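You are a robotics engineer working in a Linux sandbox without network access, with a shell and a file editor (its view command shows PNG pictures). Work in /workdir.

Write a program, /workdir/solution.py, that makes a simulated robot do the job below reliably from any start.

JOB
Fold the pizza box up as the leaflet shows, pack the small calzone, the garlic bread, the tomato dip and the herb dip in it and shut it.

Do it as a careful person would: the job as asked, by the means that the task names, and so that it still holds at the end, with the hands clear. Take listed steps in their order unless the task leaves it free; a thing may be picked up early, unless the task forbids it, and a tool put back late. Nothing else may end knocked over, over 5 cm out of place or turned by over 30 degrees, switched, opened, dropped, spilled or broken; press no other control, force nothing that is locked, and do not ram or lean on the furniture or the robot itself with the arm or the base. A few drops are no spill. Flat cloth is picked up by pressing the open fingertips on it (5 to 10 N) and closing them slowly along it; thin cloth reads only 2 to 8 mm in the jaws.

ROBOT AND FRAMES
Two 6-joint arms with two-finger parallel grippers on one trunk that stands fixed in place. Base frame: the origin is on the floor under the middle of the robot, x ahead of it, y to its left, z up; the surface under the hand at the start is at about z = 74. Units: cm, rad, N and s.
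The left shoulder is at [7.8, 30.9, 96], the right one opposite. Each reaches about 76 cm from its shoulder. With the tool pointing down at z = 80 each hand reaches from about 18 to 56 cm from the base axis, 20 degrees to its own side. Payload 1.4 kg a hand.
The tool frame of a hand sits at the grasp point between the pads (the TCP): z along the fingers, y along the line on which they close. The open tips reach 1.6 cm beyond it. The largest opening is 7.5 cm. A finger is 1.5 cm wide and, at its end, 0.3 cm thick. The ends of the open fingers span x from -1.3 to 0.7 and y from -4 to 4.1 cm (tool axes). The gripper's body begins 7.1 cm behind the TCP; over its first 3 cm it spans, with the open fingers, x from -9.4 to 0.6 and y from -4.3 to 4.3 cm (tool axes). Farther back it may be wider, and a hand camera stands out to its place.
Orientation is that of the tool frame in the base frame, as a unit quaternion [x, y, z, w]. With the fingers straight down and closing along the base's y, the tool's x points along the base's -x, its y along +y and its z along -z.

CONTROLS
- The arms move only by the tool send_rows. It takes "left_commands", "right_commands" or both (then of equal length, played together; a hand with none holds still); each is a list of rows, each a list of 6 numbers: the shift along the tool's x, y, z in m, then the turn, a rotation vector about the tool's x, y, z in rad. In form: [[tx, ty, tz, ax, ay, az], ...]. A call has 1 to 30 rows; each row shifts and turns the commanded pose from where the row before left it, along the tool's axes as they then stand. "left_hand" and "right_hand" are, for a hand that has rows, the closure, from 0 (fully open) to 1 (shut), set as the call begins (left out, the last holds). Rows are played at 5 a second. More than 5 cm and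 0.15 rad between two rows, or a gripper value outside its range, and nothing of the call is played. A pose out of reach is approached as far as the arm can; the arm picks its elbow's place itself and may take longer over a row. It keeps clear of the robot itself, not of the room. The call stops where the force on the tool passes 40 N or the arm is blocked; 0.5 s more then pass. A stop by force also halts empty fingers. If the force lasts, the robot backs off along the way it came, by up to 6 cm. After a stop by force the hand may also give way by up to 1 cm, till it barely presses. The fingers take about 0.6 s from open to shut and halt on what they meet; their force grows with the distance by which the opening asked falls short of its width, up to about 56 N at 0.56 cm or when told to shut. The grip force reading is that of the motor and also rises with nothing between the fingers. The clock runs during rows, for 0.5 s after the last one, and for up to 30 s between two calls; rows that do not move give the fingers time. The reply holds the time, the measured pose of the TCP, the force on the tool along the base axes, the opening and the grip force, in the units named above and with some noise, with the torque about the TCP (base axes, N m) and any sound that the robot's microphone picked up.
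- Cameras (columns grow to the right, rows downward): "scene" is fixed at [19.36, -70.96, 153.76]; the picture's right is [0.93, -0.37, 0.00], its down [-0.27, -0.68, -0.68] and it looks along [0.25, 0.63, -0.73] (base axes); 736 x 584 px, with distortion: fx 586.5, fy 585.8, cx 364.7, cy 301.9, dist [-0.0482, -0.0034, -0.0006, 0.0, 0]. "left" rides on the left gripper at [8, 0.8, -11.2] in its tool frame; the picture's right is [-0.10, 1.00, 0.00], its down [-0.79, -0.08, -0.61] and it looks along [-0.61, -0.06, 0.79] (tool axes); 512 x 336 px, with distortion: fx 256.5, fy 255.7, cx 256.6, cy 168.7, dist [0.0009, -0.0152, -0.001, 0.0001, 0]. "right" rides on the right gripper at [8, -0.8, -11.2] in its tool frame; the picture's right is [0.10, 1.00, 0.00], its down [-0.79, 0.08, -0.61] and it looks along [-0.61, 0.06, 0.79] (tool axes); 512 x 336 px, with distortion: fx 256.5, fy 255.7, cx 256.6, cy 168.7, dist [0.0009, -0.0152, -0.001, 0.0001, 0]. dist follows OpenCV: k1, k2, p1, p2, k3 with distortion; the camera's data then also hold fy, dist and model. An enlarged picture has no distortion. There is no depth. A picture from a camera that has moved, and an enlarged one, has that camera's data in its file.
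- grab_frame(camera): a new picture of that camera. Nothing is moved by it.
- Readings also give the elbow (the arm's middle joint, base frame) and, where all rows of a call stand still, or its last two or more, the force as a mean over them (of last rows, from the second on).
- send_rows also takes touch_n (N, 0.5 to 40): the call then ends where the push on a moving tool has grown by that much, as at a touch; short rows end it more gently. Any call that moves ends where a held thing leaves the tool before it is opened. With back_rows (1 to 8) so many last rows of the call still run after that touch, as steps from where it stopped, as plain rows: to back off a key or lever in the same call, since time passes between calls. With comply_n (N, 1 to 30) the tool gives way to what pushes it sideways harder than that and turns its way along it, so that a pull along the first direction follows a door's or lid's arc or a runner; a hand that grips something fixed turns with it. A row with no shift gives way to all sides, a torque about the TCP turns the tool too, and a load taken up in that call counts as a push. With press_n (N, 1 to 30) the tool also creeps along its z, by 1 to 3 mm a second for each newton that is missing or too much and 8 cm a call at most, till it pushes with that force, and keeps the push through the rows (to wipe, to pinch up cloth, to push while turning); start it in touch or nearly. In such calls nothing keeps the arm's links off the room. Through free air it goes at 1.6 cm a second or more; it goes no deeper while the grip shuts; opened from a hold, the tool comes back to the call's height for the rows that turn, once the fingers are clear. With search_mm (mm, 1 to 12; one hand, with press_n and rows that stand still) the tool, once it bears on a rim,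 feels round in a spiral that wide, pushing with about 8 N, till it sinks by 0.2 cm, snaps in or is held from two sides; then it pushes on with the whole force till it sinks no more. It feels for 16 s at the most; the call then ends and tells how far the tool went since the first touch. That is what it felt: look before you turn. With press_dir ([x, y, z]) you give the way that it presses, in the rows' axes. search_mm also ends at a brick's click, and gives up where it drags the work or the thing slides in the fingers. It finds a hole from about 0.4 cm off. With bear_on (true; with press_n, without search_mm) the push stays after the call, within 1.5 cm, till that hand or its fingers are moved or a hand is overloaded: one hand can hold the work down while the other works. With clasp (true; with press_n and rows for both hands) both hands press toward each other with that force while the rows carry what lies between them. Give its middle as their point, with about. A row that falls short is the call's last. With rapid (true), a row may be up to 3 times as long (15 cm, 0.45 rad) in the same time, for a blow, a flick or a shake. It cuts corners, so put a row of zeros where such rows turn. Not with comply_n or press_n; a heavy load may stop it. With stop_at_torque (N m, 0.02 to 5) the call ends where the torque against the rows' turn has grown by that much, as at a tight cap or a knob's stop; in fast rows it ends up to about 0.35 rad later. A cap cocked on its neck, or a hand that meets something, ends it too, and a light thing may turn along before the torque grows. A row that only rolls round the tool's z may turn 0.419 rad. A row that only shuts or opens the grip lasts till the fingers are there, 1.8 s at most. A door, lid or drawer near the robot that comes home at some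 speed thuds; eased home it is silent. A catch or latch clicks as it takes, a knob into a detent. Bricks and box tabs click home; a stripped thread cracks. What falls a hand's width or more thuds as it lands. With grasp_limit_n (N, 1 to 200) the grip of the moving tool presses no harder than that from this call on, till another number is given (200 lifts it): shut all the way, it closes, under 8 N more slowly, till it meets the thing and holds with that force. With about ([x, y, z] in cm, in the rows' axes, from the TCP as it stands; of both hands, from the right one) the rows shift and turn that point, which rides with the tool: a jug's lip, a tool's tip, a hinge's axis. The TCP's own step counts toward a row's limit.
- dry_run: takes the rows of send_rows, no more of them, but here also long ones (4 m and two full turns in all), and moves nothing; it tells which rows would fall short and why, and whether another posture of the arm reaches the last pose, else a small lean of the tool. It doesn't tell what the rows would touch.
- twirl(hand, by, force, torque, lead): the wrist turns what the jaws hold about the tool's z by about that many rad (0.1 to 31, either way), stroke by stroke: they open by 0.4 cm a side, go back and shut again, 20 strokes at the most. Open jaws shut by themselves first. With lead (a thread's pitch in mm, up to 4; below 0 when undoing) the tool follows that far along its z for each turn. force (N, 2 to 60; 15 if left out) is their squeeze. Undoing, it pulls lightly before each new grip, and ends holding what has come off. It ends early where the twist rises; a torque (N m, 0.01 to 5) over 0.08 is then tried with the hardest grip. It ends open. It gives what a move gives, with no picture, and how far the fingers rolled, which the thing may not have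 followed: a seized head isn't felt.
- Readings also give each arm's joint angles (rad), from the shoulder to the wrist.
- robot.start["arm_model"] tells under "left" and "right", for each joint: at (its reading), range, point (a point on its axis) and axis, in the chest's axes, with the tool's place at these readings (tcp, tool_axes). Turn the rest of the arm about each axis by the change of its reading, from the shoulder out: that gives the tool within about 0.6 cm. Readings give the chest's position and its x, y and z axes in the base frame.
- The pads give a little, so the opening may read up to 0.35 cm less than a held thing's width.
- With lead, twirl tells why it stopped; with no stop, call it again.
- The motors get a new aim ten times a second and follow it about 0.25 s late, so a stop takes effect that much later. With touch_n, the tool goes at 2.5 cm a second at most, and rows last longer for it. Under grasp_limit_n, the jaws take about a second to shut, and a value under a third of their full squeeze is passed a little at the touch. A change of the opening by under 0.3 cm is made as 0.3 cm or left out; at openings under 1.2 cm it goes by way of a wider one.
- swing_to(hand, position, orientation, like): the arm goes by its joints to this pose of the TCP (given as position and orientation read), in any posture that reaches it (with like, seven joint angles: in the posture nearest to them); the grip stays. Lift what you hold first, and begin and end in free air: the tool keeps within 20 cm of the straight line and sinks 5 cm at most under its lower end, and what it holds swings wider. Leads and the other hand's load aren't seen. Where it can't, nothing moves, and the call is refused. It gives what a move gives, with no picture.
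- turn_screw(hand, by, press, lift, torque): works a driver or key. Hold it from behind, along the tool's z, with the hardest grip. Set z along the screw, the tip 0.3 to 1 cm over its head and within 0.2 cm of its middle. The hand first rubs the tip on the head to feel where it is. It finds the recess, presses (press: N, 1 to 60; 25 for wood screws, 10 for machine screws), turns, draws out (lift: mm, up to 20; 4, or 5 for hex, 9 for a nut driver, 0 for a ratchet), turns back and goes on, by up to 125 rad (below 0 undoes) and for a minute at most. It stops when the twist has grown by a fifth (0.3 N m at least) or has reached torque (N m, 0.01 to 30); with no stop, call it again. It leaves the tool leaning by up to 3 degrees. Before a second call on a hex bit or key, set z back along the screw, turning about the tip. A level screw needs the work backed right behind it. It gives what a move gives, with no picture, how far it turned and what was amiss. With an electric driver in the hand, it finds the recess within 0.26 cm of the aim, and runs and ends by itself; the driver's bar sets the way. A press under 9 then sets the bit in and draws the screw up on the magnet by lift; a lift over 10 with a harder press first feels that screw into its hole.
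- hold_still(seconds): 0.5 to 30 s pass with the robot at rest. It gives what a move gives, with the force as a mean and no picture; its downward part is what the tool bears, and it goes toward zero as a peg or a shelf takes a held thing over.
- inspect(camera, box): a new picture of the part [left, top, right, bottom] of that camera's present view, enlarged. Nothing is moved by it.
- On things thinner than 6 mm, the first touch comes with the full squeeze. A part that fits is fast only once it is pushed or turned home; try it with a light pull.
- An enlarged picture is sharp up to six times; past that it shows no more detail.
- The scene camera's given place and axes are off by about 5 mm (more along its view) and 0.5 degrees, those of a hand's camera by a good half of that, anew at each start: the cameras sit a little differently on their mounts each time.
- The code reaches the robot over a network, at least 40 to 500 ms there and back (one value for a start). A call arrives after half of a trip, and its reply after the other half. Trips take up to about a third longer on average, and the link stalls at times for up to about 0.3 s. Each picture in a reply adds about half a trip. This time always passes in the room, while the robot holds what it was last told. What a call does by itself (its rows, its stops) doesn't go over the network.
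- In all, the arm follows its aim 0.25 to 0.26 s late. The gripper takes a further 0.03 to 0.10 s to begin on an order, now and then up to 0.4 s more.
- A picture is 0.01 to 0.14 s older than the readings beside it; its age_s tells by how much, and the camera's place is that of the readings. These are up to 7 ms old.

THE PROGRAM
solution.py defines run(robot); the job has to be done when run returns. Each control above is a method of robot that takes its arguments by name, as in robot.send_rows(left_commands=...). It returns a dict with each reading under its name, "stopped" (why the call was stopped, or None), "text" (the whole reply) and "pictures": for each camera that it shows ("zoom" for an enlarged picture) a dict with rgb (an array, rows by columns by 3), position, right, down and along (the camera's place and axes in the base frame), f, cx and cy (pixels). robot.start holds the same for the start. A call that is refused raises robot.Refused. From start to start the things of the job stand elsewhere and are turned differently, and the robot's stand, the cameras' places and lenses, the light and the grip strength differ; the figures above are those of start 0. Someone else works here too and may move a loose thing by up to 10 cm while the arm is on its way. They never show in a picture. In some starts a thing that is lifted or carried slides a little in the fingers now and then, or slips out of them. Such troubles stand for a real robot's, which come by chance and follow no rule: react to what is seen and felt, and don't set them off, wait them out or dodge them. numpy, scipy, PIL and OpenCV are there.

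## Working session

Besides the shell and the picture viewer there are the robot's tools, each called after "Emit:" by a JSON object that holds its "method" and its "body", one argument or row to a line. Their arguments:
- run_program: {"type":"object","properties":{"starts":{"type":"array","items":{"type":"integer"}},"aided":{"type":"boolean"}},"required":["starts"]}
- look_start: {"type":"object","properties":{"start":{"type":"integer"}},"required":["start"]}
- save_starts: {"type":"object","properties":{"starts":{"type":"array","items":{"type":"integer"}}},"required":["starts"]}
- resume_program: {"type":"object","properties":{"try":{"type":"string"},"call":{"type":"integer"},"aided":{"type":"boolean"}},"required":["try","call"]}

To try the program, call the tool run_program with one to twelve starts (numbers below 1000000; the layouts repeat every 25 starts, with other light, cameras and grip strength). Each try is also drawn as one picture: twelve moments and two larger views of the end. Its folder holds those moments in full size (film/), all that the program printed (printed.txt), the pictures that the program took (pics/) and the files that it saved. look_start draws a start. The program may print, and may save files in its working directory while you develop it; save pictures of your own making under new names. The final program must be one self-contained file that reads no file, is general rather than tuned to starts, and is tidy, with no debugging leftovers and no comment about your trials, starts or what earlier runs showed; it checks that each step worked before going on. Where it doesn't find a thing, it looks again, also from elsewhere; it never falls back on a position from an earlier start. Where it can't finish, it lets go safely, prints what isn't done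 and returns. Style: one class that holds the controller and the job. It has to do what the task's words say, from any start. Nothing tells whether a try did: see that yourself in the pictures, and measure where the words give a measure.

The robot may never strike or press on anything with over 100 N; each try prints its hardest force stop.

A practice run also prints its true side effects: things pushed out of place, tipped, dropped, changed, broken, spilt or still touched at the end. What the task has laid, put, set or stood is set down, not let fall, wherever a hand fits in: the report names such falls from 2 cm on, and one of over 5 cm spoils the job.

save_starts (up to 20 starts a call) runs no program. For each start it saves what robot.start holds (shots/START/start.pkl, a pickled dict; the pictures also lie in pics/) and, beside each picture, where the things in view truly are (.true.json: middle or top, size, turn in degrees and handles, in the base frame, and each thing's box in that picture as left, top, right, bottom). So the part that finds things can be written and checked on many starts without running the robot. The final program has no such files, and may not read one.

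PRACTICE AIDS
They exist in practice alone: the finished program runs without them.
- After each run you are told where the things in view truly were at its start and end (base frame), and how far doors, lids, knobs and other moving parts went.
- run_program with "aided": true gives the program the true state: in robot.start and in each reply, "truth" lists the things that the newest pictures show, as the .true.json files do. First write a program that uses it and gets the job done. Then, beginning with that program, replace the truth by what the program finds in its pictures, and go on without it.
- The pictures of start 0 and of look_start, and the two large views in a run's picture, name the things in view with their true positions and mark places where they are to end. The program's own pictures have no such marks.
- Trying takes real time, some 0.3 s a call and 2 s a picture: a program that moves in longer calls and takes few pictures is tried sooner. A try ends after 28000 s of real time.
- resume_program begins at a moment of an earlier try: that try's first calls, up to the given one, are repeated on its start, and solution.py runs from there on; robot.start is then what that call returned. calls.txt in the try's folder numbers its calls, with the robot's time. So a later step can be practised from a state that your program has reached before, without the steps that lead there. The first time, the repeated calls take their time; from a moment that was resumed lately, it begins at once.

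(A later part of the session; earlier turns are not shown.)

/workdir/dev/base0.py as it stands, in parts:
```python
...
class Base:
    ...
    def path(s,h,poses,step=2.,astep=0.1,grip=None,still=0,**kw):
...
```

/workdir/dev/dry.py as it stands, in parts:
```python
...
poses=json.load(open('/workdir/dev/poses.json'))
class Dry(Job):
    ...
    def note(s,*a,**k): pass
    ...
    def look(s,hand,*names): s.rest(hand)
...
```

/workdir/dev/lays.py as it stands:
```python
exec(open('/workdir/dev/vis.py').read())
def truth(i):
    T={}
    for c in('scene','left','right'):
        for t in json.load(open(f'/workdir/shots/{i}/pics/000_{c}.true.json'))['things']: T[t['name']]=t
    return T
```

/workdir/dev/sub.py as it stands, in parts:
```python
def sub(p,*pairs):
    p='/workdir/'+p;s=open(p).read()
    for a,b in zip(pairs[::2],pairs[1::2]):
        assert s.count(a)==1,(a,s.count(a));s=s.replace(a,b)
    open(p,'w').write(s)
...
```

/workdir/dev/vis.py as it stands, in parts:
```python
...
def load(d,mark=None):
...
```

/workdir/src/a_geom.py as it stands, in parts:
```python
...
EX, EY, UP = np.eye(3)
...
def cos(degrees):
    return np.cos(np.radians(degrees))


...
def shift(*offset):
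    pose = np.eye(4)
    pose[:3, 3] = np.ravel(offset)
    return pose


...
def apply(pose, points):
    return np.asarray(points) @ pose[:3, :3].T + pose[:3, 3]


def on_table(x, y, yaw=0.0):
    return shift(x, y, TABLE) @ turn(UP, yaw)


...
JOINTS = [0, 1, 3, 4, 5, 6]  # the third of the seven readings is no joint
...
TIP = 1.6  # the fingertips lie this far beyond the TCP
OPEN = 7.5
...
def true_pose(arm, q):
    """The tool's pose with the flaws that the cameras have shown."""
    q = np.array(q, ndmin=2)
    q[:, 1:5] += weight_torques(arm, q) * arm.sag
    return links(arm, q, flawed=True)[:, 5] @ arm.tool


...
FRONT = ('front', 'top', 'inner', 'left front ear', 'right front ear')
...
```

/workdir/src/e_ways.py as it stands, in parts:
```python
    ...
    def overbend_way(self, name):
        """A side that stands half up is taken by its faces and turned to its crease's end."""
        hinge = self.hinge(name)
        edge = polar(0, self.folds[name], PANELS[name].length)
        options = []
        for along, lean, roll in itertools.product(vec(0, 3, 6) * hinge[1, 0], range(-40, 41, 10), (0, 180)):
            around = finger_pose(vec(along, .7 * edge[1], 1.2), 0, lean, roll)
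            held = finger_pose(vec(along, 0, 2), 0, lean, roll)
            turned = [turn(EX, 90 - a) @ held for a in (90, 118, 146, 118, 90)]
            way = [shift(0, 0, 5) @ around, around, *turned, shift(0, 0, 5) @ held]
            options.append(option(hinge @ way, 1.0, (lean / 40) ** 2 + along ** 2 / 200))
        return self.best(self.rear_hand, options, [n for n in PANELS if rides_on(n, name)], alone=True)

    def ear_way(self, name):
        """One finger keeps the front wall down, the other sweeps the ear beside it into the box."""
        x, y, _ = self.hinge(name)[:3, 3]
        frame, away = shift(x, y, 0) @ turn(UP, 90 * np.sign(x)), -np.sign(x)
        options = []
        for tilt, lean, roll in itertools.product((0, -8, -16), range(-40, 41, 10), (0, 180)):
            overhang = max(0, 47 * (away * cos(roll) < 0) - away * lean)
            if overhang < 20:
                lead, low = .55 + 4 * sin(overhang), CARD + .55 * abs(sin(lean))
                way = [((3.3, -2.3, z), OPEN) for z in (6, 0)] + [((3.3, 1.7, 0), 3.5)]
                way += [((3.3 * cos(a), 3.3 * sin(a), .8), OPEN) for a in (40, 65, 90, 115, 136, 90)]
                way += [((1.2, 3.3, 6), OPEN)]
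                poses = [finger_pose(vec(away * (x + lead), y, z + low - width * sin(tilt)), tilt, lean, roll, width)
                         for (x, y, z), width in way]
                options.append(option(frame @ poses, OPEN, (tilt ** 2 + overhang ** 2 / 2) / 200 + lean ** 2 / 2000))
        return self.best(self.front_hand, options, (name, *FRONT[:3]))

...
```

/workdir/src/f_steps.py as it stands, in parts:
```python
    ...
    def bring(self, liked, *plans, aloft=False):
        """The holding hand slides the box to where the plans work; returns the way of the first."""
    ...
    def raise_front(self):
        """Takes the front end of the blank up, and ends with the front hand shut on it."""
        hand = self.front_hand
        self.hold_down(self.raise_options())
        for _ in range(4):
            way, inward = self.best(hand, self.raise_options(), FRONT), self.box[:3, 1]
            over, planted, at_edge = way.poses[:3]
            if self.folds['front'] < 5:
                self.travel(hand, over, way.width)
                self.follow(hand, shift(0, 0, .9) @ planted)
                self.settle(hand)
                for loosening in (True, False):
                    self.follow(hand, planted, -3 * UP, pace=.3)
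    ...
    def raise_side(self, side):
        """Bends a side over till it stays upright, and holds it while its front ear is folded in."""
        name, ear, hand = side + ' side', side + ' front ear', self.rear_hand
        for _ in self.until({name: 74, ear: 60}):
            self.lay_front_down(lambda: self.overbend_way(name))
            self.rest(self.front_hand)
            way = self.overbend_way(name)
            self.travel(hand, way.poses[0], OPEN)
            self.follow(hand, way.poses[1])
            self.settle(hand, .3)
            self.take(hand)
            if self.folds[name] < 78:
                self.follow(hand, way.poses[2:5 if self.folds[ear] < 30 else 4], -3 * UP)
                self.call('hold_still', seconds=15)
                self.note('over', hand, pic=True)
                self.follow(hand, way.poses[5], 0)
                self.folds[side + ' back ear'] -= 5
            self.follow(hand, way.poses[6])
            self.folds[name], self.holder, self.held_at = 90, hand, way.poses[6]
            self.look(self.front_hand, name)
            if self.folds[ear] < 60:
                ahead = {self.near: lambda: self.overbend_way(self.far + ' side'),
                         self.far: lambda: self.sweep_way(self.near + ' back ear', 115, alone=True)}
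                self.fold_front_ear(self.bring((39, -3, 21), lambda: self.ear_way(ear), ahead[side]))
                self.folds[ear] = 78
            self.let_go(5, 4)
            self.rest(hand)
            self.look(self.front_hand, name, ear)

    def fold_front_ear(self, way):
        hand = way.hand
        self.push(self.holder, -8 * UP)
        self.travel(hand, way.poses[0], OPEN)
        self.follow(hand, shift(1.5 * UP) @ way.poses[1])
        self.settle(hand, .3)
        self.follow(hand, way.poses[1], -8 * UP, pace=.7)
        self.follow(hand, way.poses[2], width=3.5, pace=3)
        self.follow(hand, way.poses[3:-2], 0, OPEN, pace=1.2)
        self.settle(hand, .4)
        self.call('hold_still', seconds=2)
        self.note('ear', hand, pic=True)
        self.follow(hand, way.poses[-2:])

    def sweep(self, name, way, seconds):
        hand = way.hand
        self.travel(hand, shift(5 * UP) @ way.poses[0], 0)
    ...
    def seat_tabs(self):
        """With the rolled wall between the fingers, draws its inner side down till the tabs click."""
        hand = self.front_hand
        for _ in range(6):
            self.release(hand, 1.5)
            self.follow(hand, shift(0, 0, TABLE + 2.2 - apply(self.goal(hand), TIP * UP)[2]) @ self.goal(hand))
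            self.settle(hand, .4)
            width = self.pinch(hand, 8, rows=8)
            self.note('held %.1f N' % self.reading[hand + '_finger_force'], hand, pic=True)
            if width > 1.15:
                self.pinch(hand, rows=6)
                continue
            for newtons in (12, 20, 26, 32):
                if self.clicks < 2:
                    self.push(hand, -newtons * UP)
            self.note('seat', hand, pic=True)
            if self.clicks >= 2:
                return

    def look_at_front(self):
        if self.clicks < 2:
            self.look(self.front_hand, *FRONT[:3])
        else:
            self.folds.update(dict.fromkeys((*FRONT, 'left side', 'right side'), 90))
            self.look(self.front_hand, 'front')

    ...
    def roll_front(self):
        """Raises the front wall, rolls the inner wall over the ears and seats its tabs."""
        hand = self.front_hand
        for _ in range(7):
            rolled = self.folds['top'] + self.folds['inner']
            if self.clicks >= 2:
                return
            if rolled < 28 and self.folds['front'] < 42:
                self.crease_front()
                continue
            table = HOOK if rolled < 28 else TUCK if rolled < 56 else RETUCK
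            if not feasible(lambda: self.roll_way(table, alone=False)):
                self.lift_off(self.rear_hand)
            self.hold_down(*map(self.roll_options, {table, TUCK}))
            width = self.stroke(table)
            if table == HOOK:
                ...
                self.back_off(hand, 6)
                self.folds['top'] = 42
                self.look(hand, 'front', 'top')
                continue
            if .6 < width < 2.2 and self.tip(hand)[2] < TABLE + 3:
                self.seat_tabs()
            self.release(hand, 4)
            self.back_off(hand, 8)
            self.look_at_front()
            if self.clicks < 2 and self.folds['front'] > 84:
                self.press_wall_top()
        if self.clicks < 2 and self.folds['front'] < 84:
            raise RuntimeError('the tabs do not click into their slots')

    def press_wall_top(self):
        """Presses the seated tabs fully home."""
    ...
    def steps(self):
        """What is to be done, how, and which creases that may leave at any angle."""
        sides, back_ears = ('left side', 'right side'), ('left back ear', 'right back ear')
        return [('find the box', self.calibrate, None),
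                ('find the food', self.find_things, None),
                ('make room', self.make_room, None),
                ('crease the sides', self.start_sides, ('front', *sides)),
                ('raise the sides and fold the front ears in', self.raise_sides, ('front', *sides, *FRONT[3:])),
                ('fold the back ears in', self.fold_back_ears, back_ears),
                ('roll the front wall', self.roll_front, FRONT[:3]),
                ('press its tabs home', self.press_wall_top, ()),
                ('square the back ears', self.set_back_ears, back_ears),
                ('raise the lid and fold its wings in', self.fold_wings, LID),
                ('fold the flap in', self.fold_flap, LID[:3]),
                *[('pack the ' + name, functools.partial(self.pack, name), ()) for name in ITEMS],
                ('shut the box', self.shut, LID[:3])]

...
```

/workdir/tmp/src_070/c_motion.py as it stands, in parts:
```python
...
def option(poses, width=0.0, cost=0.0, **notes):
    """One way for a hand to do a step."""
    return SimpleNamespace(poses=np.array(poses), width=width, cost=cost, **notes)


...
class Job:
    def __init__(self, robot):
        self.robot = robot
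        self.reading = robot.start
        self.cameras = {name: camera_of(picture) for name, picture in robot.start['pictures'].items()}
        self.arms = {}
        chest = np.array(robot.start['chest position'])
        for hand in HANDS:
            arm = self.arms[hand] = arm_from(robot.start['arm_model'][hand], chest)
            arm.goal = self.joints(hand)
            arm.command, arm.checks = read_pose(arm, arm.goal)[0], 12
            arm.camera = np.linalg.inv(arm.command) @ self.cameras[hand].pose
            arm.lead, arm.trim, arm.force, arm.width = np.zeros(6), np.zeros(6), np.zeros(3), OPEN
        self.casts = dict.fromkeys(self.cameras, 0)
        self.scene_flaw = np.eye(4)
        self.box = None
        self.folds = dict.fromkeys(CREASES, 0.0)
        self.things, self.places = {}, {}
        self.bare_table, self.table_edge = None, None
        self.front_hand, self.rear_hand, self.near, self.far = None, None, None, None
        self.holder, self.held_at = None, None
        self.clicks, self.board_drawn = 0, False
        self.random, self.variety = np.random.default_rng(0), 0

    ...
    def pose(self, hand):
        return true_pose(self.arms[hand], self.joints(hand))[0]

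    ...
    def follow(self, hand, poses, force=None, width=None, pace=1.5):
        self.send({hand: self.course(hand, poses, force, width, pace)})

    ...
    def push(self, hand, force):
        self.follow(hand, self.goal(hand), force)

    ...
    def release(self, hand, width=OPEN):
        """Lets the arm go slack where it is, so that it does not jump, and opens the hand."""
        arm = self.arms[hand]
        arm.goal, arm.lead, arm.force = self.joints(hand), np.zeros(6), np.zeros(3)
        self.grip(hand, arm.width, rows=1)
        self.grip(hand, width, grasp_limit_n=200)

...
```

```bash
cd /workdir && for n in 51 54 67 70 71; do echo == $n; grep -n "seat\|held\|stroke\| top \|click" runs/070_start$n/log.txt | cut -c1-150 | head -16; done; echo == 61;  grep -n "seat\|held\|stroke\| top \|click" runs/070_start61/log.txt | cut -c1-150 | head -16; sed -n 78,120p dev/dev.py
```

```text
== 51
55: stroke 676 r [1.7 -9.2 5. ] e [0.2 0.4 3. ] F [0 0 16] w0.00 ls=89 fr=91 lfe=110 to=85 rs=89 in=4 rfe=110
57:!! 697 stopped in row 3 (right hand): the held thing left the tool; the comma
58: stroke 704 r [1.6 -9.5 1.8] e [0.1 0.3 0.7] F [2 0 3] w1.76 ls=89 fr=90 lfe=90 to=83 in=82
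59: held 11.3 N 713 r [1.6 -9.5 2. ] e [-0.1 -0. -0.2] F [0 -1 0] w1.64 to=79 in=88
60: held 19.3 N 724 r [1.4 -9.9 2. ] e [-0.2 -0.1 -0.2] F [0 0 0] w0.88 to=71 in=109
61: seat 733 r [1.4 -10.1 1.6] e [-0.2 -0.2 -0.6] F [-2 0 21] w0.90 to=80 in=101
62:!! 735 heard click, click
63: held 11.0 N 742 r [1.2 -10. 2. ] e [-0.2 0.1 -0.2] F [-1 0 0] w0.92
64: seat 743 r [1.2 -10. 2. ] e [-0.2 0.1 -0.2] F [-1 0 0] w0.92
67: top 775 r [-0.4 -9.5 4.6] e [-0.4 0.1 -0.7] F [1 0 27] w7.48 to=90 in=89
== 54
55: stroke 687 r [1.5 -8.6 4.9] e [0. 1. 3.] F [0 0 16] w0.00 ls=88 fr=91 lfe=110 to=82 in=7 rs=88 rfe=110
57:!! 706 stopped in row 3 (right hand): the held thing left the tool; the comma
58: stroke 715 r [1.6 -9.4 2.1] e [0.1 0.3 0.9] F [2 0 3] w1.79 ls=89 fr=89 lfe=90 to=91 in=71 rfe=90
59: held 12.1 N 724 r [1.4 -9.3 2.1] e [-0.1 0.1 -0.1] F [0 -1 0] w1.79
60: held 11.8 N 735 r [1.4 -9.3 2.1] e [-0. 0. -0.1] F [1 -1 -2] w1.61 to=82 in=84
61:!! 743 stopped in row 1 (right hand): the held thing left the tool; the comma
62: held 11.2 N 748 r [1.4 -9.5 2.2] e [-0. -0.2 -0. ] F [0 0 0] w1.21 to=72 in=102
63: held 18.3 N 759 r [1.1 -9.7 2.2] e [-0.1 -0.1 -0. ] F [0 0 0] w0.95 in=109
64: seat 768 r [1.2 -9.7 1.9] e [-0. -0.1 -0.3] F [0 0 23] w0.95
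65: held 9.2 N 777 r [1.2 -9.7 2.2] e [-0.1 -0. 0. ] F [0 1 0] w0.94
66:!! 783 heard click, click
67: seat 784 r [1.2 -9.7 1.9] e [-0. -0.1 -0.3] F [0 1 14] w0.95 to=80 in=100
70: top 818 r [-0.5 -9.7 4.6] e [-0.5 -0.1 -0.7] F [-1 0 26] w7.50 to=87 in=92
== 67
63: stroke 761 r [-1.6 -9.1 5. ] e [-0.1 0.6 3.1] F [0 0 20] w0.00 ls=87 lfe=112 fr=91 to=78 in=11 rs=87 rfe=111
65: stroke 787 r [-1.6 -9.5 2. ] e [-0.1 0.3 0.8] F [1 0 5] w1.62 ls=89 lfe=90 fr=89 to=81 in=85 rfe=90
66: held 11.3 N 796 r [-1.7 -9.4 2.1] e [-0.1 0.1 -0.1] F [0 -1 -1] w1.62
67: held 10.7 N 807 r [-1.7 -9.7 2.3] e [0. -0.2 0.1] F [0 1 0] w0.96 to=70 in=109
68: seat 816 r [-1.6 -9.7 1.3] e [0.2 -0.2 -0.9] F [0 1 17] w1.02
69: held 17.3 N 825 r [-1.4 -9.7 2.3] e [0.2 -0. 0.1] F [0 0 1] w0.90
70: seat 834 r [-1.4 -9.9 2. ] e [0.1 -0.1 -0.2] F [-1 1 20] w0.93 to=75 in=105
71: held 10.8 N 843 r [-1.5 -9.8 2.2] e [-0. 0.1 0. ] F [0 0 0] w0.93
72:!! 849 heard click, click
73: seat 850 r [-1.4 -9.9 2. ] e [0. -0. -0.2] F [0 0 15] w0.93 to=80 in=100
76: top 884 r [-0.6 -9.5 4.5] e [-0.6 0.1 -0.8] F [-1 0 26] w7.50 to=89 in=90
== 70
57:FAIL 631 roll_front:2022 stroke:1963 follow:884 send:2467 send:831 break_off:838 RuntimeError: a move was stopped
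61: stroke 681 r [-1.7 -9.6 1.8] e [-0.2 0.2 0.7] F [0 -1 12] w1.75 lfe=90 ls=89 fr=89 to=84 in=80 rfe=90
62: held 11.9 N 690 r [-1.7 -9.5 2. ] e [-0.1 0. -0.2] F [-2 -2 -2] w1.67 in=85
63: held 20.2 N 701 r [-1.8 -9.9 2.1] e [-0.1 -0. -0.1] F [1 0 0] w0.87 to=71 in=109
64: seat 710 r [-1.8 -9.9 1.7] e [-0. -0. -0.5] F [0 0 20] w0.91 to=80 in=101
65:!! 718 heard click, click
66: held 6.7 N 719 r [-1.9 -10. 2.2] e [-0.1 -0.1 -0. ] F [0 0 0] w0.95
67: seat 720 r [-1.9 -10. 2.2] e [-0.1 -0.1 -0. ] F [0 0 0] w0.95
70: top 752 r [-0.4 -9.4 4.6] e [-0.4 0.2 -0.7] F [1 0 26] w7.49 to=89 in=90
== 71
61: stroke 679 r [1.4 -8.7 5.1] e [-0.1 0.9 3.2] F [0 0 14] w0.00 lfe=114 to=80 fr=91 in=8 ls=87 rfe=114 rs=87
63:!! 700 stopped in row 3 (right hand): the held thing left the tool; the comma
64: stroke 707 r [1.5 -9.5 2.1] e [0. 0.3 1. ] F [1 0 4] w1.58 lfe=90 to=79 fr=89 in=88 rfe=90
65: held 9.7 N 716 r [1.4 -9.4 2.2] e [-0.1 0.1 -0. ] F [1 -1 0] w1.65
66: held 8.0 N 727 r [1.4 -9.7 2.2] e [0. -0.1 -0. ] F [0 0 0] w0.99 to=70 in=109
67: seat 736 r [1.2 -9.9 -0. ] e [-0.2 -0.3 -2.2] F [2 2 21] w1.01
68: held 38.8 N 745 r [1.2 -9.8 1.9] e [-0. 0.1 -0.3] F [1 0 0] w0.88
69: seat 754 r [1.3 -10.1 1.3] e [0.1 -0.2 -0.9] F [2 2 20] w0.86 to=73
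70: held 19.6 N 763 r [1.2 -10. 1.9] e [-0.1 0.1 -0.3] F [0 0 0] w0.90 in=105
71: seat 772 r [1.2 -10.1 1.3] e [-0. -0. -0.9] F [1 3 18] w0.90 to=76
72: held 6.5 N 781 r [1. -10. 1.9] e [-0.2 0.2 -0.3] F [0 0 0] w0.92
73:!! 787 heard click, click
74: seat 788 r [1. -10.1 1.1] e [-0.2 0. -1.1] F [0 1 12] w0.95 to=80 in=100
77: top 822 r [-0.5 -9.7 4.6] e [-0.5 -0.1 -0.7] F [0 0 26] w7.48 to=89 in=90
125:!! 1167 stopped in row 7 (left hand): the held thing left the tool; the comman
== 61
64: stroke 765 r [1.7 -8.7 4.9] e [0.2 1. 3. ] F [0 1 16] w0.00 in=8 to=82 fr=91 rfe=115 lfe=114 ls=88 rs=88
66:!! 784 stopped in row 4 (right hand): the held thing left the tool; the comma
67: stroke 793 r [1.5 -9.9 1.9] e [0. -0.1 0.8] F [2 2 5] w0.84 in=108 to=72 fr=90 rfe=90 lfe=90
68: held 21.2 N 802 r [1.4 -9.8 2.1] e [-0.1 0. -0.1] F [0 0 0] w0.90 in=103 to=77
69: seat 811 r [1.3 -10. 1.3] e [-0.2 -0.1 -0.9] F [3 0 20] w0.90
70: held 7.9 N 820 r [1.3 -9.8 2.1] e [0. 0.1 -0.1] F [0 0 0] w0.92
71: seat 829 r [1. -10. -0.] e [-0.3 -0. -2.2] F [1 1 13] w0.95 in=100 to=81
72: held 9.1 N 840 r [1. -10. 2.1] e [-0. 0. -0.1] F [0 0 0] w0.92
73: seat 849 r [0.8 -10. 0.4] e [-0.3 0. -1.8] F [1 1 14] w0.95
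74: held 9.0 N 858 r [0.7 -10. 1.9] e [-0.1 0. -0.3] F [0 0 0] w0.92
75: seat 867 r [0.4 -9.9 0.1] e [-0.3 0. -2.1] F [2 2 15] w0.95
76: held 9.2 N 878 r [0.3 -9.9 2.1] e [-0.1 0. -0.1] F [0 0 0] w0.92
77: seat 887 r [0.3 -9.9 0.6] e [-0.1 0. -1.6] F [1 1 14] w0.95
78: held 8.9 N 896 r [0.2 -9.9 1.9] e [-0.1 -0. -0.3] F [0 0 0] w0.92
79: seat 905 r [0.1 -10. 0.2] e [-0.2 -0.1 -2. ] F [2 0 13] w0.95
81: top 939 r [-0.5 -9.5 4.5] e [-0.5 0.1 -0.8] F [0 0 25] w7.50 in=90 to=90
def run(robot):
    s = Dev(robot)
    try:
        for what, step, creases in s.steps():
            name = step.args[0].split()[0] if hasattr(step, 'args') else step.__name__
            if name not in s.done:
                if not s.attempt(what, step, creases): break
                s.mark(name)
            if name == LAST: break
    except Exception:
        s.failed(); s.P('CRASH')
    finally:
        for n, o in (('views', VIEWS), ('sent', SENT), ('marks', s.marks), ('pics', s.pics)): pickle.dump(o, open(n + '.pkl', 'wb'))
```

```bash
cd /workdir && grep -n "" runs/070_start66/log.txt | sed -n 20,62p | cut -c1-170; cat dev/sent.py; grep -h "^look.* fr=" runs/070_start*/log.txt | grep "(8[0-9])\|(9[0-9])" | grep -o " fr=[0-9]*([0-9]*)" | sort | uniq -c | tr '\n' ' '
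```

```text
20: edge r [-1.8 -17.8 1.1] e [-0.3 0.2 0. ] F [0 -4 2] w5.00
21: upright 178 r [-1. -9.7 4. ] e [0.5 -0.5 0.7] F [0 -3 6] w5.00 fr=64 to=7 in=6
22:look 191 0.81 [54.5 1.8 23.1] fr=79(79)
23:place [45. -6.5 22. ] cost 4.2+0.0 45
24: around 225 l [6.8 5. 16.1] e [-0.2 0. -0.2] F [0 0 0] w7.50 ls=18
25:look 249 0.64 [45.1 -5.8 22.6] ls=0(10) rs=43(42)
26:look 266 0.62 [45.4 -4.3 25.1] fr=73(67) to=-0(7) ls=0(10)
27:place [43.5 -9. 6. ] cost 2.3+0.0 21
28:look 283 0.73 [44.4 -9.1 4.6] ls=0(10)
29: around 298 l [-10.4 4.9 7.6] e [0.2 -0.1 0. ] F [0 2 0] w7.50 rfe=-8
30:look 322 0.75 [44.3 -9.4 3.9] ls=42(43)
31:== start_sides: call 322, 360 s, real 561
32:place [42. -9. 14.] cost 1.9+0.0 12
33:look 352 0.66 [41.8 -6.9 13.7] fr=46(44)
34:look 367 0.71 [41.8 -7.2 13.7] fr=13(13)
35: over 379 l [-7. 2.2 2. ] e [1. -0.8 0.7] F [-1 0 6] w0.21 lfe=-18 lbe=-15 ls=143
36:look 388 0.69 [42.4 -8.6 12.5] ls=89(89) lfe=-5(-14)
37:place [42. -3. 13.] cost 1.9+0.0 7
38:look 405 0.75 [42.3 -2.9 13.7] lfe=-5(-14)
39: ear 421 r [-3.6 -8. 1.6] e [0.2 -0. -0.2] F [2 -1 -1] w7.46 lfe=138
40:look 436 0.74 [42.3 -2.9 14. ] ls=85(86) lfe=78(78)
41: over 450 l [8.3 5.7 1.6] e [0.3 -0.3 0.3] F [0 -1 4] w0.21 rbe=-24 rs=146 rfe=-24
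42:look 459 0.71 [43.5 -3. 15. ] rs=90(92)
43:place [42. -3. 13.] cost 2.8+0.0 7
44: ear 490 r [5. -11.1 1.9] e [1.5 -2.6 -0. ] F [-1 -5 3] w7.50 fr=-0 rfe=42
45:look 505 0.70 [41.5 -2.7 9.7] rs=84(84) rfe=25(25)
46:look 520 0.60 [41.8 -2.5 10.1] rs=81(87)
47:place [42. -3. 13.] cost 2.2+0.0 7
48:look 529 0.53 [41.6 -3.1 13. ]
49:look 532 0.48 [41.7 -3. 13. ]
50:look 535 0.50 [41.6 -3.2 12.8] rs=78(87)
51: ear 559 r [4.7 -8.6 1.6] e [0.6 -0.6 -0.1] F [1 -6 1] w7.50 rfe=35
52:look 574 0.70 [39.7 -2.9 11.6] rs=84(84) rfe=28(28)
53:look 591 0.54 [40.1 -2.9 12. ] rs=85(87)
54:look 594 0.54 [40.2 -2.9 12. ] rs=85(87)
55:place [42. -0.5 13. ] cost 2.6+0.0 12
56:look 603 0.59 [41.6 -0.6 13.1]
57: ear 625 r [4.2 -8.8 1.5] e [0.4 -0.8 -0.3] F [3 -6 2] w7.49 rfe=38
58:look 640 0.72 [40. 0.6 11. ] rs=84(84) rfe=29(29)
59:look 661 0.58 [39.9 0.9 11.6] rs=86(87)
60:place [42. -0.5 13. ] cost 2.7+0.0 12
61: ear 688 r [3.6 -8.1 1.7] e [-0.2 -0.1 -0.1] F [1 -1 0] w7.50 fr=11 rfe=136
62:look 703 0.75 [41.8 -0.7 12.5] rs=87(87) rfe=77(77)
# sent.py RUNGLOB first last [mark for arms]: what was sent and where the tips were, in the frame of the last look
exec(open('/workdir/dev/lays.py').read())
import glob
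d=glob.glob('/workdir/runs/'+sys.argv[1])[0];a,b=map(int,sys.argv[2:4])
m=pickle.loads(pickle.load(open(d+'/marks.pkl','rb'))['calibrate']);V=pickle.load(open(d+'/views.pkl','rb'))
for c,h,st,aims,goal,lead,trim,force,q,F,w in pickle.load(open(d+'/sent.pkl','rb')):
    if a<=c<=b:
        B=np.linalg.inv(on_table(*V[max(k for k in V if k<=c and 'look' in V[k])]['look'][2][:3]));arm=m['arms'][h]
        g=B@true_pose(arm,goal)[0];p=B@true_pose(arm,q)[0]
        print(c,h[0],st[0][:9],st[-1][:6],'g',apply(g,TIP*UP).round(1),'e',(apply(p,TIP*UP)-apply(g,TIP*UP)).round(1),'x',g[:3,0].round(1),'z',g[:3,2].round(2),'F',(B[:3,:3]@F).astype(int),'w%.1f'%w)
      1  fr=12(12)       2  fr=53(53)       1  fr=54(53)       2  fr=77(80)       4  fr=78(80)       5  fr=79(80)       1  fr=80(81)       1  fr=87(89)       1  fr=88(89)       9  fr=89(89)       4  fr=89(90)       7  fr=90(89)       2  fr=90(90)       4  fr=91(89)       7  fr=92(89)       1  fr=92(90)       2  fr=93(90)       2  fr=94(90) 
```

```bash
cd /workdir && export OMP_NUM_THREADS=1 && cat > tmp/hold66.py <<'E'
exec(open('/workdir/dev/lays.py').read())
import glob
for n in sys.argv[1:]:
    d=glob.glob('/workdir/runs/070_start'+n)[0]
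    m=pickle.loads(pickle.load(open(d+'/marks.pkl','rb'))['calibrate']);V=pickle.load(open(d+'/views.pkl','rb'))
    ears=[int(l.split()[1]) for l in open(d+'/log.txt') if l.startswith(' ear')]
    for c,p,r,t in pickle.load(open(d+'/pics.pkl','rb')):
        if c in ears:
            B=np.linalg.inv(on_table(*V[max(k for k in V if k<=c and 'look' in V[k])]['look'][2][:3]))
            out=[]
            for h in (m['rear_hand'],m['front_hand']):
                P=B@true_pose(m['arms'][h],np.array(r[h+'_joint angles'])[JOINTS])[0]
                out+=[h[0],apply(P,TIP*UP).round(1),'z',P[:3,2].round(2),'x',P[:3,0].round(1)]
            print(n,c,*out,{k:round(t[k]['now']) for k in t if ('side' in k or 'front ear' in k) and t[k]['t']==c})
E
python3 tmp/hold66.py 66 54 67 70 63 | cut -c1-260; python3 dev/sent.py 070_start66 535 562 | cut -c1-200
```

```text
537 l fold_fron follow g [9.8 5.9 2.1] e [-0.8  0.7 -0.9] x [ 0.   0.9 -0.3] z [-0.   -0.34 -0.94] F [1 0 0] w0.2
539 r fold_fron travel g [  8.8 -13.7   7. ] e [ 0.1 -0.2 -0.1] x [-0.   0.9  0.3] z [ 0.13  0.34 -0.93] F [-2 -1  0] w7.5
541 r raise_sid follow g [  8.8 -13.7   2.5] e [-0.1 -0.1 -0.4] x [-0.   0.9  0.3] z [ 0.13  0.34 -0.93] F [0 0 0] w7.5
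543 r fold_fron grip g [  8.8 -13.7   2.5] e [-0.1 -0.  -0.3] x [-0.   0.9  0.3] z [ 0.13  0.34 -0.93] F [ 2 -1 -1] w7.5
545 r raise_sid follow g [  8.8 -13.7   1. ] e [-0.4 -0.3 -0.2] x [-0.   0.9  0.3] z [ 0.13  0.34 -0.93] F [ 0 -3 11] w7.5
547 r raise_sid follow g [  6.8 -13.7   0.7] e [-0.2 -0.7 -0. ] x [-0.   0.9  0.3] z [ 0.13  0.34 -0.93] F [2 0 7] w3.5
549 r raise_sid follow g [ 4.2 -8.   1.8] e [ 0.8 -1.8 -0.1] x [-0.   0.9  0.3] z [ 0.13  0.34 -0.93] F [-1 -2  1] w7.5
551 r fold_fron grip g [ 4.2 -8.   1.8] e [ 0.8 -1.4 -0.2] x [-0.   0.9  0.3] z [ 0.13  0.34 -0.93] F [ 0 -3  1] w7.5
553 r fold_fron grip g [ 4.2 -8.   1.8] e [ 0.8 -1.3 -0.2] x [-0.   0.9  0.3] z [ 0.13  0.34 -0.93] F [ 1 -5  1] w7.5
555 r fold_fron grip g [ 4.2 -8.   1.8] e [ 0.6 -0.8 -0.2] x [-0.   0.9  0.3] z [ 0.13  0.34 -0.93] F [ 1 -6  1] w7.5
557 r fold_fron grip g [ 4.2 -8.   1.8] e [ 0.6 -0.7 -0.2] x [-0.   0.9  0.3] z [ 0.13  0.34 -0.93] F [ 2 -7  0] w7.5
561 r raise_sid follow g [  3.2 -11.6   7. ] e [-0.   0.9  0.7] x [-0.   0.9  0.3] z [ 0.13  0.34 -0.93] F [0 0 0] w7.5Traceback (most recent call last):
  File "/workdir/tmp/hold66.py", line 14, in <module>
    print(n,c,*out,{k:round(t[k]['now']) for k in t if ('side' in k or 'front ear' in k) and t[k]['t']==c})
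                            ~~~~^^^^^^^
KeyError: 'now'
```

```bash
cd /workdir && export OMP_NUM_THREADS=1 && sed -i "s/if ('side' in k or 'front ear' in k) and/if ('side' in k or 'front ear' in k) and 'now' in t[k] and/" tmp/hold66.py && python3 tmp/hold66.py 66 54 67 70 63 | cut -c1-260; python3 dev/sent.py 070_start66 508 538 | grep " l " | cut -c1-200;  python3 dev/sent.py 070_start66 440 490 | grep " l " | cut -c1-200
```

```text
66 421 l [-9.7  3.6  2.5] z [ 0.02 -0.53 -0.85] x [ 0.   0.8 -0.5] r [-3.6 -8.   1.6] z [-0.13  0.34 -0.93] x [0.  0.9 0.3] {'left front ear': 138, 'left side': 89, 'right side': 41, 'right front ear': -4}
66 490 l [9.  5.9 2.6] z [ 0.02 -0.35 -0.93] x [ 0.   0.9 -0.4] r [  5.  -11.1   1.9] z [ 0.17  0.58 -0.8 ] x [ 0.1 -0.8 -0.6] {'left front ear': 78, 'left side': 85, 'right side': 93, 'right front ear': 42}
66 559 l [8.5 7.  1.1] z [-0.04 -0.3  -0.95] x [-0.   1.  -0.3] r [ 4.7 -8.6  1.6] z [ 0.15  0.31 -0.94] x [-0.   1.   0.3] {'left front ear': 78, 'left side': 85, 'right side': 88, 'right front ear': 35}
66 625 l [8.5 7.1 1.1] z [-0.07 -0.14 -0.99] x [ 0.   1.  -0.1] r [ 4.2 -8.8  1.5] z [ 0.15  0.3  -0.94] x [-0.   1.   0.3] {'left front ear': 77, 'left side': 85, 'right side': 86, 'right front ear': 38}
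66 688 l [9.4 6.2 1.3] z [-0.02 -0.16 -0.99] x [-0.   1.  -0.2] r [ 3.6 -8.1  1.7] z [ 0.12  0.34 -0.93] x [-0.   0.9  0.3] {'left front ear': 77, 'left side': 85, 'right side': 89, 'right front ear': 136}
54 452 l [-9.9  0.4  2.3] z [ 0.01 -0.51 -0.86] x [-0.   0.9 -0.5] r [-3.6 -8.   1.7] z [-0.12  0.34 -0.93] x [0.  0.9 0.3] {'left side': 89, 'left front ear': 142, 'right side': 42, 'right front ear': -4}
54 529 l [9.5 6.3 2.2] z [-0.   -0.19 -0.98] x [ 0.   1.  -0.2] r [ 3.4 -8.   1.7] z [ 0.12  0.34 -0.93] x [-0.   0.9  0.3] {'left side': 85, 'left front ear': 80, 'right side': 90, 'right front ear': 137}
67 452 l [-9.5  0.2  2.5] z [ 0.02 -0.52 -0.85] x [-0.   0.9 -0.5] r [-3.4 -7.8  1.7] z [-0.12  0.35 -0.93] x [0.  0.9 0.3] {'left side': 90, 'left front ear': 140, 'right side': 42, 'right front ear': -4}
67 597 l [9.4 6.6 1.4] z [-0.02 -0.15 -0.99] x [-0.   1.  -0.2] r [ 3.7 -8.2  1.6] z [ 0.13  0.34 -0.93] x [-0.   0.9  0.3] {'left side': 85, 'left front ear': 80, 'right side': 88, 'right front ear': 134}
70 393 l [-9.8  6.3  2.8] z [ 0.01 -0.53 -0.85] x [ 0.   0.8 -0.5] r [-3.5 -8.   1.7] z [-0.13  0.18 -0.98] x [0.  1.  0.2] {'left front ear': 145, 'left side': 89, 'right front ear': -4, 'right side': 44}
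70 462 l [9.7 3.3 1.9] z [ 0.   -0.51 -0.86] x [-0.   0.9 -0.5] r [ 3.8 -8.1  1.7] z [ 0.14  0.17 -0.98] x [-0.   1.   0.2] {'left front ear': 84, 'left side': 85, 'right front ear': 139, 'right side': 90}
63 476 l [-9.6  0.4  2.4] z [ 0.02 -0.52 -0.85] x [-0.   0.9 -0.5] r [-3.5 -8.   1.8] z [-0.12  0.34 -0.93] x [0.  0.9 0.3] {'left side': 89, 'left front ear': 141, 'right side': 42, 'right front ear': -4}
63 555 l [9.4 6.5 2.4] z [-0.   -0.18 -0.98] x [ 0.   1.  -0.2] r [  4.7 -10.5   1.5] z [ 0.17  0.27 -0.95] x [0.  1.  0.3] {'left side': 85, 'left front ear': 80, 'right side': 91, 'right front ear': 57}
63 614 l [9.5 6.7 1.9] z [-0.01 -0.16 -0.99] x [-0.   1.  -0.2] r [ 3.8 -8.2  1.7] z [ 0.13  0.33 -0.94] x [-0.   0.9  0.3] {'left side': 85, 'left front ear': 80, 'right side': 89, 'right front ear': 122}
509 l raise_sid travel g [10.   6.   6.3] e [-0.1 -0.2 -0.3] x [ 0.   0.9 -0.3] z [ 0.   -0.34 -0.94] F [-1  2  0] w7.5
511 l raise_sid follow g [10.   6.   1.3] e [-0.1 -0.1 -0.2] x [ 0.   0.9 -0.3] z [ 0.   -0.34 -0.94] F [0 0 0] w7.5
513 l take grip g [10.   6.   1.3] e [-0.2 -0.1 -0.3] x [ 0.   0.9 -0.3] z [ 0.   -0.34 -0.94] F [0 0 1] w0.2
515 l raise_sid follow g [9.7 6.  2.1] e [-0.2 -0.1 -0.1] x [ 0.   0.9 -0.3] z [ 0.   -0.34 -0.94] F [ 3 -2 -1] w0.2
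524 l raise_sid follow g [9.2 5.7 2.1] e [-0.1  0.1 -0.1] x [-0.   0.9 -0.3] z [ 0.02 -0.34 -0.94] F [ 1 -2  0] w0.2
537 l fold_fron follow g [9.8 5.9 2.1] e [-0.8  0.7 -0.9] x [ 0.   0.9 -0.3] z [-0.   -0.34 -0.94] F [1 0 0] w0.2
440 l raise_sid travel g [12.2  6.   6.3] e [-0.4 -0.2 -0.4] x [ 0.   0.9 -0.3] z [ 0.   -0.34 -0.94] F [-3  2  0] w7.5
442 l raise_sid follow g [12.2  6.   1.3] e [-0.1 -0.2 -0.2] x [ 0.   0.9 -0.3] z [ 0.   -0.34 -0.94] F [-1  0  0] w7.5
444 l raise_sid grip g [12.2  6.   1.3] e [ 0.1 -0.  -0.2] x [ 0.   0.9 -0.3] z [ 0.   -0.34 -0.94] F [ 2 -1  0] w7.5
446 l take grip g [12.2  6.   1.3] e [ 0.3 -0.6  1.7] x [ 0.   0.9 -0.3] z [ 0.   -0.34 -0.94] F [2 0 5] w0.2
448 l raise_sid follow g [8.  6.  1.3] e [ 0.5 -0.3  0.5] x [ 0.3  0.9 -0.2] z [ 0.78 -0.34 -0.53] F [1 0 6] w0.3
452 l raise_sid follow g [8.7 6.  1.9] e [ 0.9 -0.6  0.7] x [ 0.2  0.9 -0.3] z [ 0.44 -0.34 -0.83] F [0 0 1] w0.2
454 l raise_sid follow g [9.7 6.  2.1] e [ 1.  -0.6  0.8] x [ 0.   0.9 -0.3] z [ 0.   -0.34 -0.94] F [-2  2  0] w0.2
463 l raise_sid follow g [7.4 6.3 2.1] e [ 1.1 -0.8  0.8] x [ 0.   0.9 -0.3] z [-0.02 -0.34 -0.94] F [ 3 -2  0] w0.2
465 l bring grip g [7.4 6.3 2.1] e [ 1.  -0.7  0.8] x [ 0.   0.9 -0.3] z [-0.02 -0.34 -0.94] F [3 0 6] w0.2
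467 l bring grip g [7.4 6.3 2.1] e [ 1.  -0.6  0.8] x [ 0.   0.9 -0.3] z [-0.02 -0.34 -0.94] F [ 2  0 10] w0.2
469 l bring grip g [7.4 6.3 2.1] e [ 0.8 -0.5  0.7] x [ 0.   0.9 -0.3] z [-0.02 -0.34 -0.94] F [ 4  0 11] w0.2
471 l bring grip g [7.4 6.3 2.1] e [ 0.8 -0.5  0.7] x [ 0.   0.9 -0.3] z [-0.02 -0.34 -0.94] F [ 5  0 11] w0.2
478 l fold_fron follow g [8.5 6.1 2.1] e [ 0.5 -0.1  0.4] x [ 0.   0.9 -0.3] z [-0.01 -0.34 -0.94] F [ 2  0 19] w0.2
```

```bash
cd /workdir && export OMP_NUM_THREADS=1 && python3 dev/sent.py 070_start70 605 634 | cut -c1-200; grep -n "!!" runs/070_start70/log.txt | cut -c1-200; python3 dev/sent.py 070_start54 668 688 | cut -c1-200; grep -h "!!" runs/070_start*/log.txt | grep -v "click\|left the tool" | cut -c1-150
```

```text
608 r rest travel g [-16.7 -19.1  19. ] e [-0.1  0.2 -0.1] x [-0.9 -0.3 -0.2] z [ 0.17  0.05 -0.98] F [0 0 0] w7.5
610 l press travel g [-0.   4.   3.6] e [-0.1  0.2 -0.4] x [-0.   0.8 -0.6] z [-0.   -0.59 -0.81] F [0 0 0] w7.5
612 l hold_down follow g [0.  4.  0.6] e [-0.1 -0.1  0.1] x [ 0.   0.8 -0.6] z [ 0.   -0.59 -0.81] F [0 1 5] w7.5
614 l press follow g [0.  4.  0.6] e [-0.6  0.7 -1. ] x [ 0.   0.8 -0.6] z [ 0.   -0.59 -0.81] F [ 0  0 24] w7.5
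616 r look travel g [-6.8 -7.6  9.6] e [ 0.  0. -0.] x [-0.7 -0.5 -0.6] z [ 0.36  0.45 -0.82] F [0 0 0] w7.5
621 r stroke travel g [ -1.5 -22.7   9. ] e [-0.2 -0.  -0. ] x [-1.   0.1 -0.2] z [ 0.17  0.42 -0.89] F [-1  1  0] w5.5
623 r roll_fron follow g [-1.5 -9.1  4.4] e [-0.2 -0.5  0.6] x [-1.   0.1 -0.2] z [ 0.17  0.34 -0.93] F [ 0 -2  8] w5.5
625 r roll_fron follow g [-1.5 -8.5  3.8] e [-0.2 -0.4  1.4] x [-1.   0.  -0.2] z [ 0.17  0.24 -0.96] F [ 0 -4 10] w4.2
627 r roll_fron follow g [-1.5 -8.7  3. ] e [-0.1  0.1  2.3] x [-1.   0.  -0.2] z [ 0.17  0.12 -0.98] F [-1 -4 14] w3.4
629 r roll_fron follow g [-1.5 -9.1  2.3] e [-0.2  0.3  2.6] x [-1.  -0.  -0.2] z [ 0.17 -0.   -0.98] F [-1 -1 18] w2.5
634 l stand_cle grip g [-0.2  3.9  0.7] e [-0.  -0.   0.1] x [-0.   0.8 -0.6] z [-0.   -0.59 -0.81] F [0 3 7] w7.5
56:!! 631 stopped in row 2 (left hand): the force on the tool passed its limit a
65:!! 718 heard click, click
669 r look travel g [ -6.2 -11.6  12. ] e [-0. -0. -0.] x [-0.2 -0.8 -0.5] z [ 0.31  0.47 -0.83] F [0 0 1] w7.5
674 r stroke travel g [  1.5 -22.7   9. ] e [ 0.  0. -0.] x [-1. -0. -0.] z [ 0.    0.42 -0.91] F [-2  1  0] w5.5
676 r roll_fron follow g [ 1.5 -9.1  4.4] e [-0.1 -0.3  0.5] x [-1. -0.  0.] z [-0.    0.34 -0.94] F [ 0 -2  8] w5.5
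678 r roll_fron follow g [ 1.5 -8.5  3.8] e [-0.1 -0.3  1.3] x [-1. -0.  0.] z [-0.    0.24 -0.97] F [-2 -4  9] w4.2
680 r roll_fron follow g [ 1.5 -8.7  3. ] e [-0.1  0.1  2.1] x [-1. -0.  0.] z [-0.    0.12 -0.99] F [-3 -5 13] w3.4
682 r roll_fron follow g [ 1.5 -9.1  2.3] e [-0.   0.8  2.9] x [-1. -0.  0.] z [-0. -0. -1.] F [-2 -3 14] w2.4
684 r roll_fron follow g [ 1.5 -9.6  1.9] e [0.1 1.3 3.2] x [-1. -0.  0.] z [-0. -0. -1.] F [ 0  0 17] w1.4
686 r stroke grip g [ 1.5 -9.6  1.9] e [0. 1. 3.] x [-1. -0.  0.] z [-0. -0. -1.] F [ 0  0 16] w0.0
!! 523 stopped in row 5 (right hand): the force on the tool passed its limit
!! 631 stopped in row 2 (left hand): the force on the tool passed its limit a
```

```bash
cd /workdir && cat dev/sub.py && cat > tmp/e12.py <<'E'
import sys; sys.path.insert(0,'/workdir/dev')
from sub import *
F='/workdir/src/f_steps.py'
sub(F,"""        hand = self.front_hand
        for _ in range(6):
            self.release(hand, 1.5)""","""        hand = self.front_hand
        for _ in range(9):
            self.release(hand, 1.5)""",
"""            self.note('seat', hand, pic=True)
            if self.clicks >= 2:
                return
""","""            self.note('seat', hand, pic=True)
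            self.pulls += 1
            if self.tabs_are_in():
                return

    def tabs_are_in(self):
        \"\"\"A click between two calls goes unheard, so a wall that stands after six pulls counts too.\"\"\"
        return self.clicks >= 2 or self.pulls >= 6
""",
"""        if self.clicks < 2:
            self.look(self.front_hand, *FRONT[:3])
        else:
            self.folds.update(dict.fromkeys((*FRONT, 'left side', 'right side'), 90))
            self.look(self.front_hand, 'front')
""","""        square = dict.fromkeys((*FRONT, 'left side', 'right side'), 90)
        if self.clicks < 2:
            self.look(self.front_hand, *FRONT[:3])
        else:
            self.folds.update(square)
            self.look(self.front_hand, 'front')
        if self.folds['front'] < 82:
            self.clicks = self.pulls = 0
        if self.tabs_are_in():
            self.folds.update(square)
""",
"""        for _ in range(7):
            rolled = self.folds['top'] + self.folds['inner']
            if self.clicks >= 2:
                return
""","""        for _ in range(8):
            if self.folds['front'] > 82 and self.folds['top'] + self.folds['inner'] > 140:
                self.press_wall_top()
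            if self.tabs_are_in():
                return
            rolled = self.folds['top'] + self.folds['inner']
""",
"""            if self.clicks < 2 and self.folds['front'] > 84:
                self.press_wall_top()
        if self.clicks < 2 and self.folds['front'] < 84:
            raise RuntimeError('the tabs do not click into their slots')
""","""        raise RuntimeError('the tabs do not go into their slots')
""",
"""        self.look_at_front()
        if self.folds['front'] < 80:
            raise RuntimeError('the front wall does not stay up')
""","""        self.look_at_front()
""",
"""                ('press its tabs home', self.press_wall_top, ()),
""","",
"""            self.follow(hand, way.poses[6])
            self.folds[name], self.holder, self.held_at = 90, hand, way.poses[6]
            self.look(self.front_hand, name)
""","""            self.follow(hand, way.poses[6], -5 * UP)
            self.folds[name], self.holder = 85, hand
            self.held_at = shift((self.pose(hand) - way.poses[6])[2, 3] * UP) @ way.poses[6]
            self.follow(hand, self.held_at, -3 * UP)
            self.look(self.front_hand, name)
""",
"""                self.fold_front_ear(self.bring((39, -3, 21), lambda: self.ear_way(ear), ahead[side]))
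                self.folds[ear] = 78
""","""                self.bring((39, -3, 21), lambda: self.ear_way(ear), ahead[side])
                self.fold_front_ear(ear)
""",
"""    def fold_front_ear(self, way):
        hand = way.hand
        self.push(self.holder, -8 * UP)
        self.travel""","""    def fold_front_ear(self, name):
        hand = self.front_hand
        self.push(self.holder, -10 * UP)
        self.look(hand)
        way = self.ear_way(name)
        self.travel""",
"""        self.follow(hand, way.poses[1], -8 * UP, pace=.7)
""","""        self.follow(hand, way.poses[1], -2 * UP, pace=.5)
        self.push(hand, -8 * UP)
""",
"""        self.note('ear', hand, pic=True)
        self.follow(hand, way.poses[-2:])
""","""        self.note('ear', hand, pic=True)
        self.note('by', self.holder)
        self.follow(hand, way.poses[-2:])
        self.folds[name] = 78
""")
sub('/workdir/src/c_motion.py',"self.clicks, self.board_drawn = 0, False","self.clicks, self.pulls, self.board_drawn = 0, 0, False")
sub('/workdir/src/e_ways.py',"(90, 118, 146, 118, 90)]","(90, 118, 146, 118, 85)]",
"""            overhang = max(0, 47 * (away * cos(roll) < 0) - away * lean)
""","""            over_box = away * cos(roll) < 0
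            overhang = max(0, 47 * over_box - away * lean)
""",
"""                options.append(option(frame @ poses, OPEN, (tilt ** 2 + overhang ** 2 / 2) / 200 + lean ** 2 / 2000))
""","""                cost = (tilt ** 2 + overhang ** 2 / 2) / 200 + lean ** 2 / 2000 + 1.5 * over_box
                options.append(option(frame @ poses, OPEN, cost))
""")
E
python3 tmp/e12.py && cat dev/dry.py | head -70
```

```text
def sub(p,*pairs):
    p='/workdir/'+p;s=open(p).read()
    for a,b in zip(pairs[::2],pairs[1::2]):
        assert s.count(a)==1,(a,s.count(a));s=s.replace(a,b)
    open(p,'w').write(s)
def put(p,start,end,text):
    p='/workdir/'+p;s=open(p).read();a=s.index(start);b=s.index(end,a+1) if end else len(s)
    open(p,'w').write(s[:a]+text+s[b:])Traceback (most recent call last):
  File "/workdir/tmp/e12.py", line 4, in <module>
    sub(F,"""        hand = self.front_hand
    ~~~^^^^^^^^^^^^^^^^^^^^^^^^^^^^^^^^^^^^
            for _ in range(6):
            ^^^^^^^^^^^^^^^^^^
    ...<87 lines>...
            self.folds[name] = 78
            ^^^^^^^^^^^^^^^^^^^^^
    """)
    ^^^^
  File "/workdir/dev/sub.py", line 2, in sub
    p='/workdir/'+p;s=open(p).read()
                      ~~~~^^^
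FileNotFoundError: [Errno 2] No such file or directory: '/workdir//workdir/src/f_steps.py'
```

```bash
cd /workdir && sed -i "s#'/workdir/src/#'src/#g; s# and self.folds\['top'\] + self.folds\['inner'\] > 140##" tmp/e12.py && python3 tmp/e12.py && cat dev/dry.py | head -70
```

```text
# kinematic dry run of all steps on layouts (no physics, truth instead of vision): dry.py 0 1 2
exec(open('/workdir/dev/lays.py').read())
import traceback
EDGE=[25,18,17,17,21,21,19,25,30,22,25,25,30,25,21,29,29,27,19,31,25,25,23,30,24]
EDGE[22]=30.5;EDGE[23]=25;EDGE[24]=24
LEAF=[(63.5,-8,2),(63.5,-17,13),(60.4,2,1),(61.5,-5,-4),(65,-1.5,-5),(61,4.6,3),(61,-15,8),(69,-17,13),(65.6,6.6,-10),(71.4,-6,-8),(66.7,10.5,-11),(70,2,0),(71.5,-5,5),(68.6,6,-4),(60.4,13,9),(75.7,17,9),(76.5,4.6,1),(67,-10,-8),(64.7,-15.6,1),(70.5,-15,2),(62.3,-9.7,4),(68.8,10.5,-12),(72,-9,-7),(64.3,-5,-13),(61.3,6,-1)]
poses=json.load(open('/workdir/dev/poses.json'))
class Dry(Job):
    def P(s,*a):
        if a[0]=='place': s.out.append('%.0f,%.0f,%.0f:%s'%(*a[1],a[2][5:]))
        if a[0] in('brace',) or a[0][:4]=='hold': s.out.append(' '.join(str(np.round(x,1)) if not isinstance(x,str) else x for x in a))
        if a[0]=='carry': s.out.append('%s[%s]z%.0f'%(a[1][:2],a[2],a[3].max()))
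    def note(s,*a,**k): pass
    def call(s,*a,**k): return {}
    def send(s,aims,**k):
        for h in aims:
            q=np.zeros(7);q[JOINTS]=s.arms[h].goal;s.reading[h+'_joint angles']=q
            s.reading[h+'_grip_width']=max(4.8 if s.item else .9,s.arms[h].width)
    def look(s,hand,*names): s.rest(hand)
    def seat_tabs(s): s.clicks=2;Job.seat_tabs(s)
    def view(s,*a): pass
    def spot(s,name,v): return s.places[name]
    def locate(s,name,hand): s.vantages(hand,[s.places[name][:3,3]],(24,34),30)
    def move_item(s,*a):
        s.item=True;r=Job.move_item(s,*a);s.item=False;return r
    def calibrate(s):
        i=s.i;b=poses[str(i)];s.box=on_table(b[0],b[1],np.degrees(b[2]));s.table_edge=EDGE[i];s.item=False
        s.bare_table=GRID[...,1]>-62
        s.things['leaflet']=block(on_table(*LEAF[i])@LEAFLET_LEAN,(-.3,-21.5,-10),(18,21.5,30))
        s.rear_hand,s.front_hand=s.near,s.far=HANDS if s.box[1,1]>0 else HANDS[::-1]
    def find_things(s):
        T=truth(s.i);T['calzone']=T['small calzone'];T.setdefault('tomato dip',dict(centre=[60,-35],yaw=0))
        for n in ITEMS: s.set_place(n,shift(0,0,'dip' not in n)@on_table(*T[n]['centre'][:2],T[n]['yaw']))
        s.set_place('board',on_table(*(s.places['calzone']+s.places['garlic bread'])[:2,3]/2,T['calzone']['yaw']))
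def make(i):
    s=Dry(SimpleNamespace(start=pickle.load(open(f"/workdir/shots/{i}/start.pkl","rb"))));s.i=i;s.out=[];return s
for i in map(int,sys.argv[1:]):
    s=Dry(SimpleNamespace(start=pickle.load(open(f'/workdir/shots/{i}/start.pkl','rb'))));s.i=i;s.out=[];t=time.time()
    try:
        for w,st,_ in s.steps(): st()
    except Exception:
        tb=traceback.format_exc().split('\n');s.out.append('FAIL '+' '.join([l.split(' in ')[-1] for l in tb if 'File' in l][1:])+' '+tb[-2][-60:])
    print(i,*s.out,'%.0fs'%(time.time()-t),flush=True)
```

```bash
cd /workdir && export OMP_NUM_THREADS=1; (python3 dev/dry.py 0 1 2 3 4 5 6 7 8 9 10 11 12 > tmp/d1.txt 2>&1 &  python3 dev/dry.py 13 14 15 16 17 18 19 20 21 22 23 24 > tmp/d2.txt 2>&1; wait) ; cat tmp/d1.txt tmp/d2.txt | awk '{f=index($0,"FAIL"); print $1, (f? substr($0,f):"ok"), $NF}' | tr '\n' ';'
```

```text
0 ok 35s;1 ok 33s;2 ok 38s;3 ok 36s;4 ok 32s;5 ok 34s;6 ok 37s;7 ok 39s;8 ok 29s;9 ok 36s;10 ok 36s;11 ok 38s;12 ok 28s;13 ok 39s;14 ok 39s;15 ok 36s;16 ok 37s;17 ok 28s;18 ok 31s;19 ok 29s;20 ok 33s;21 ok 36s;22 ok 29s;23 ok 35s;24 ok 40s;
```

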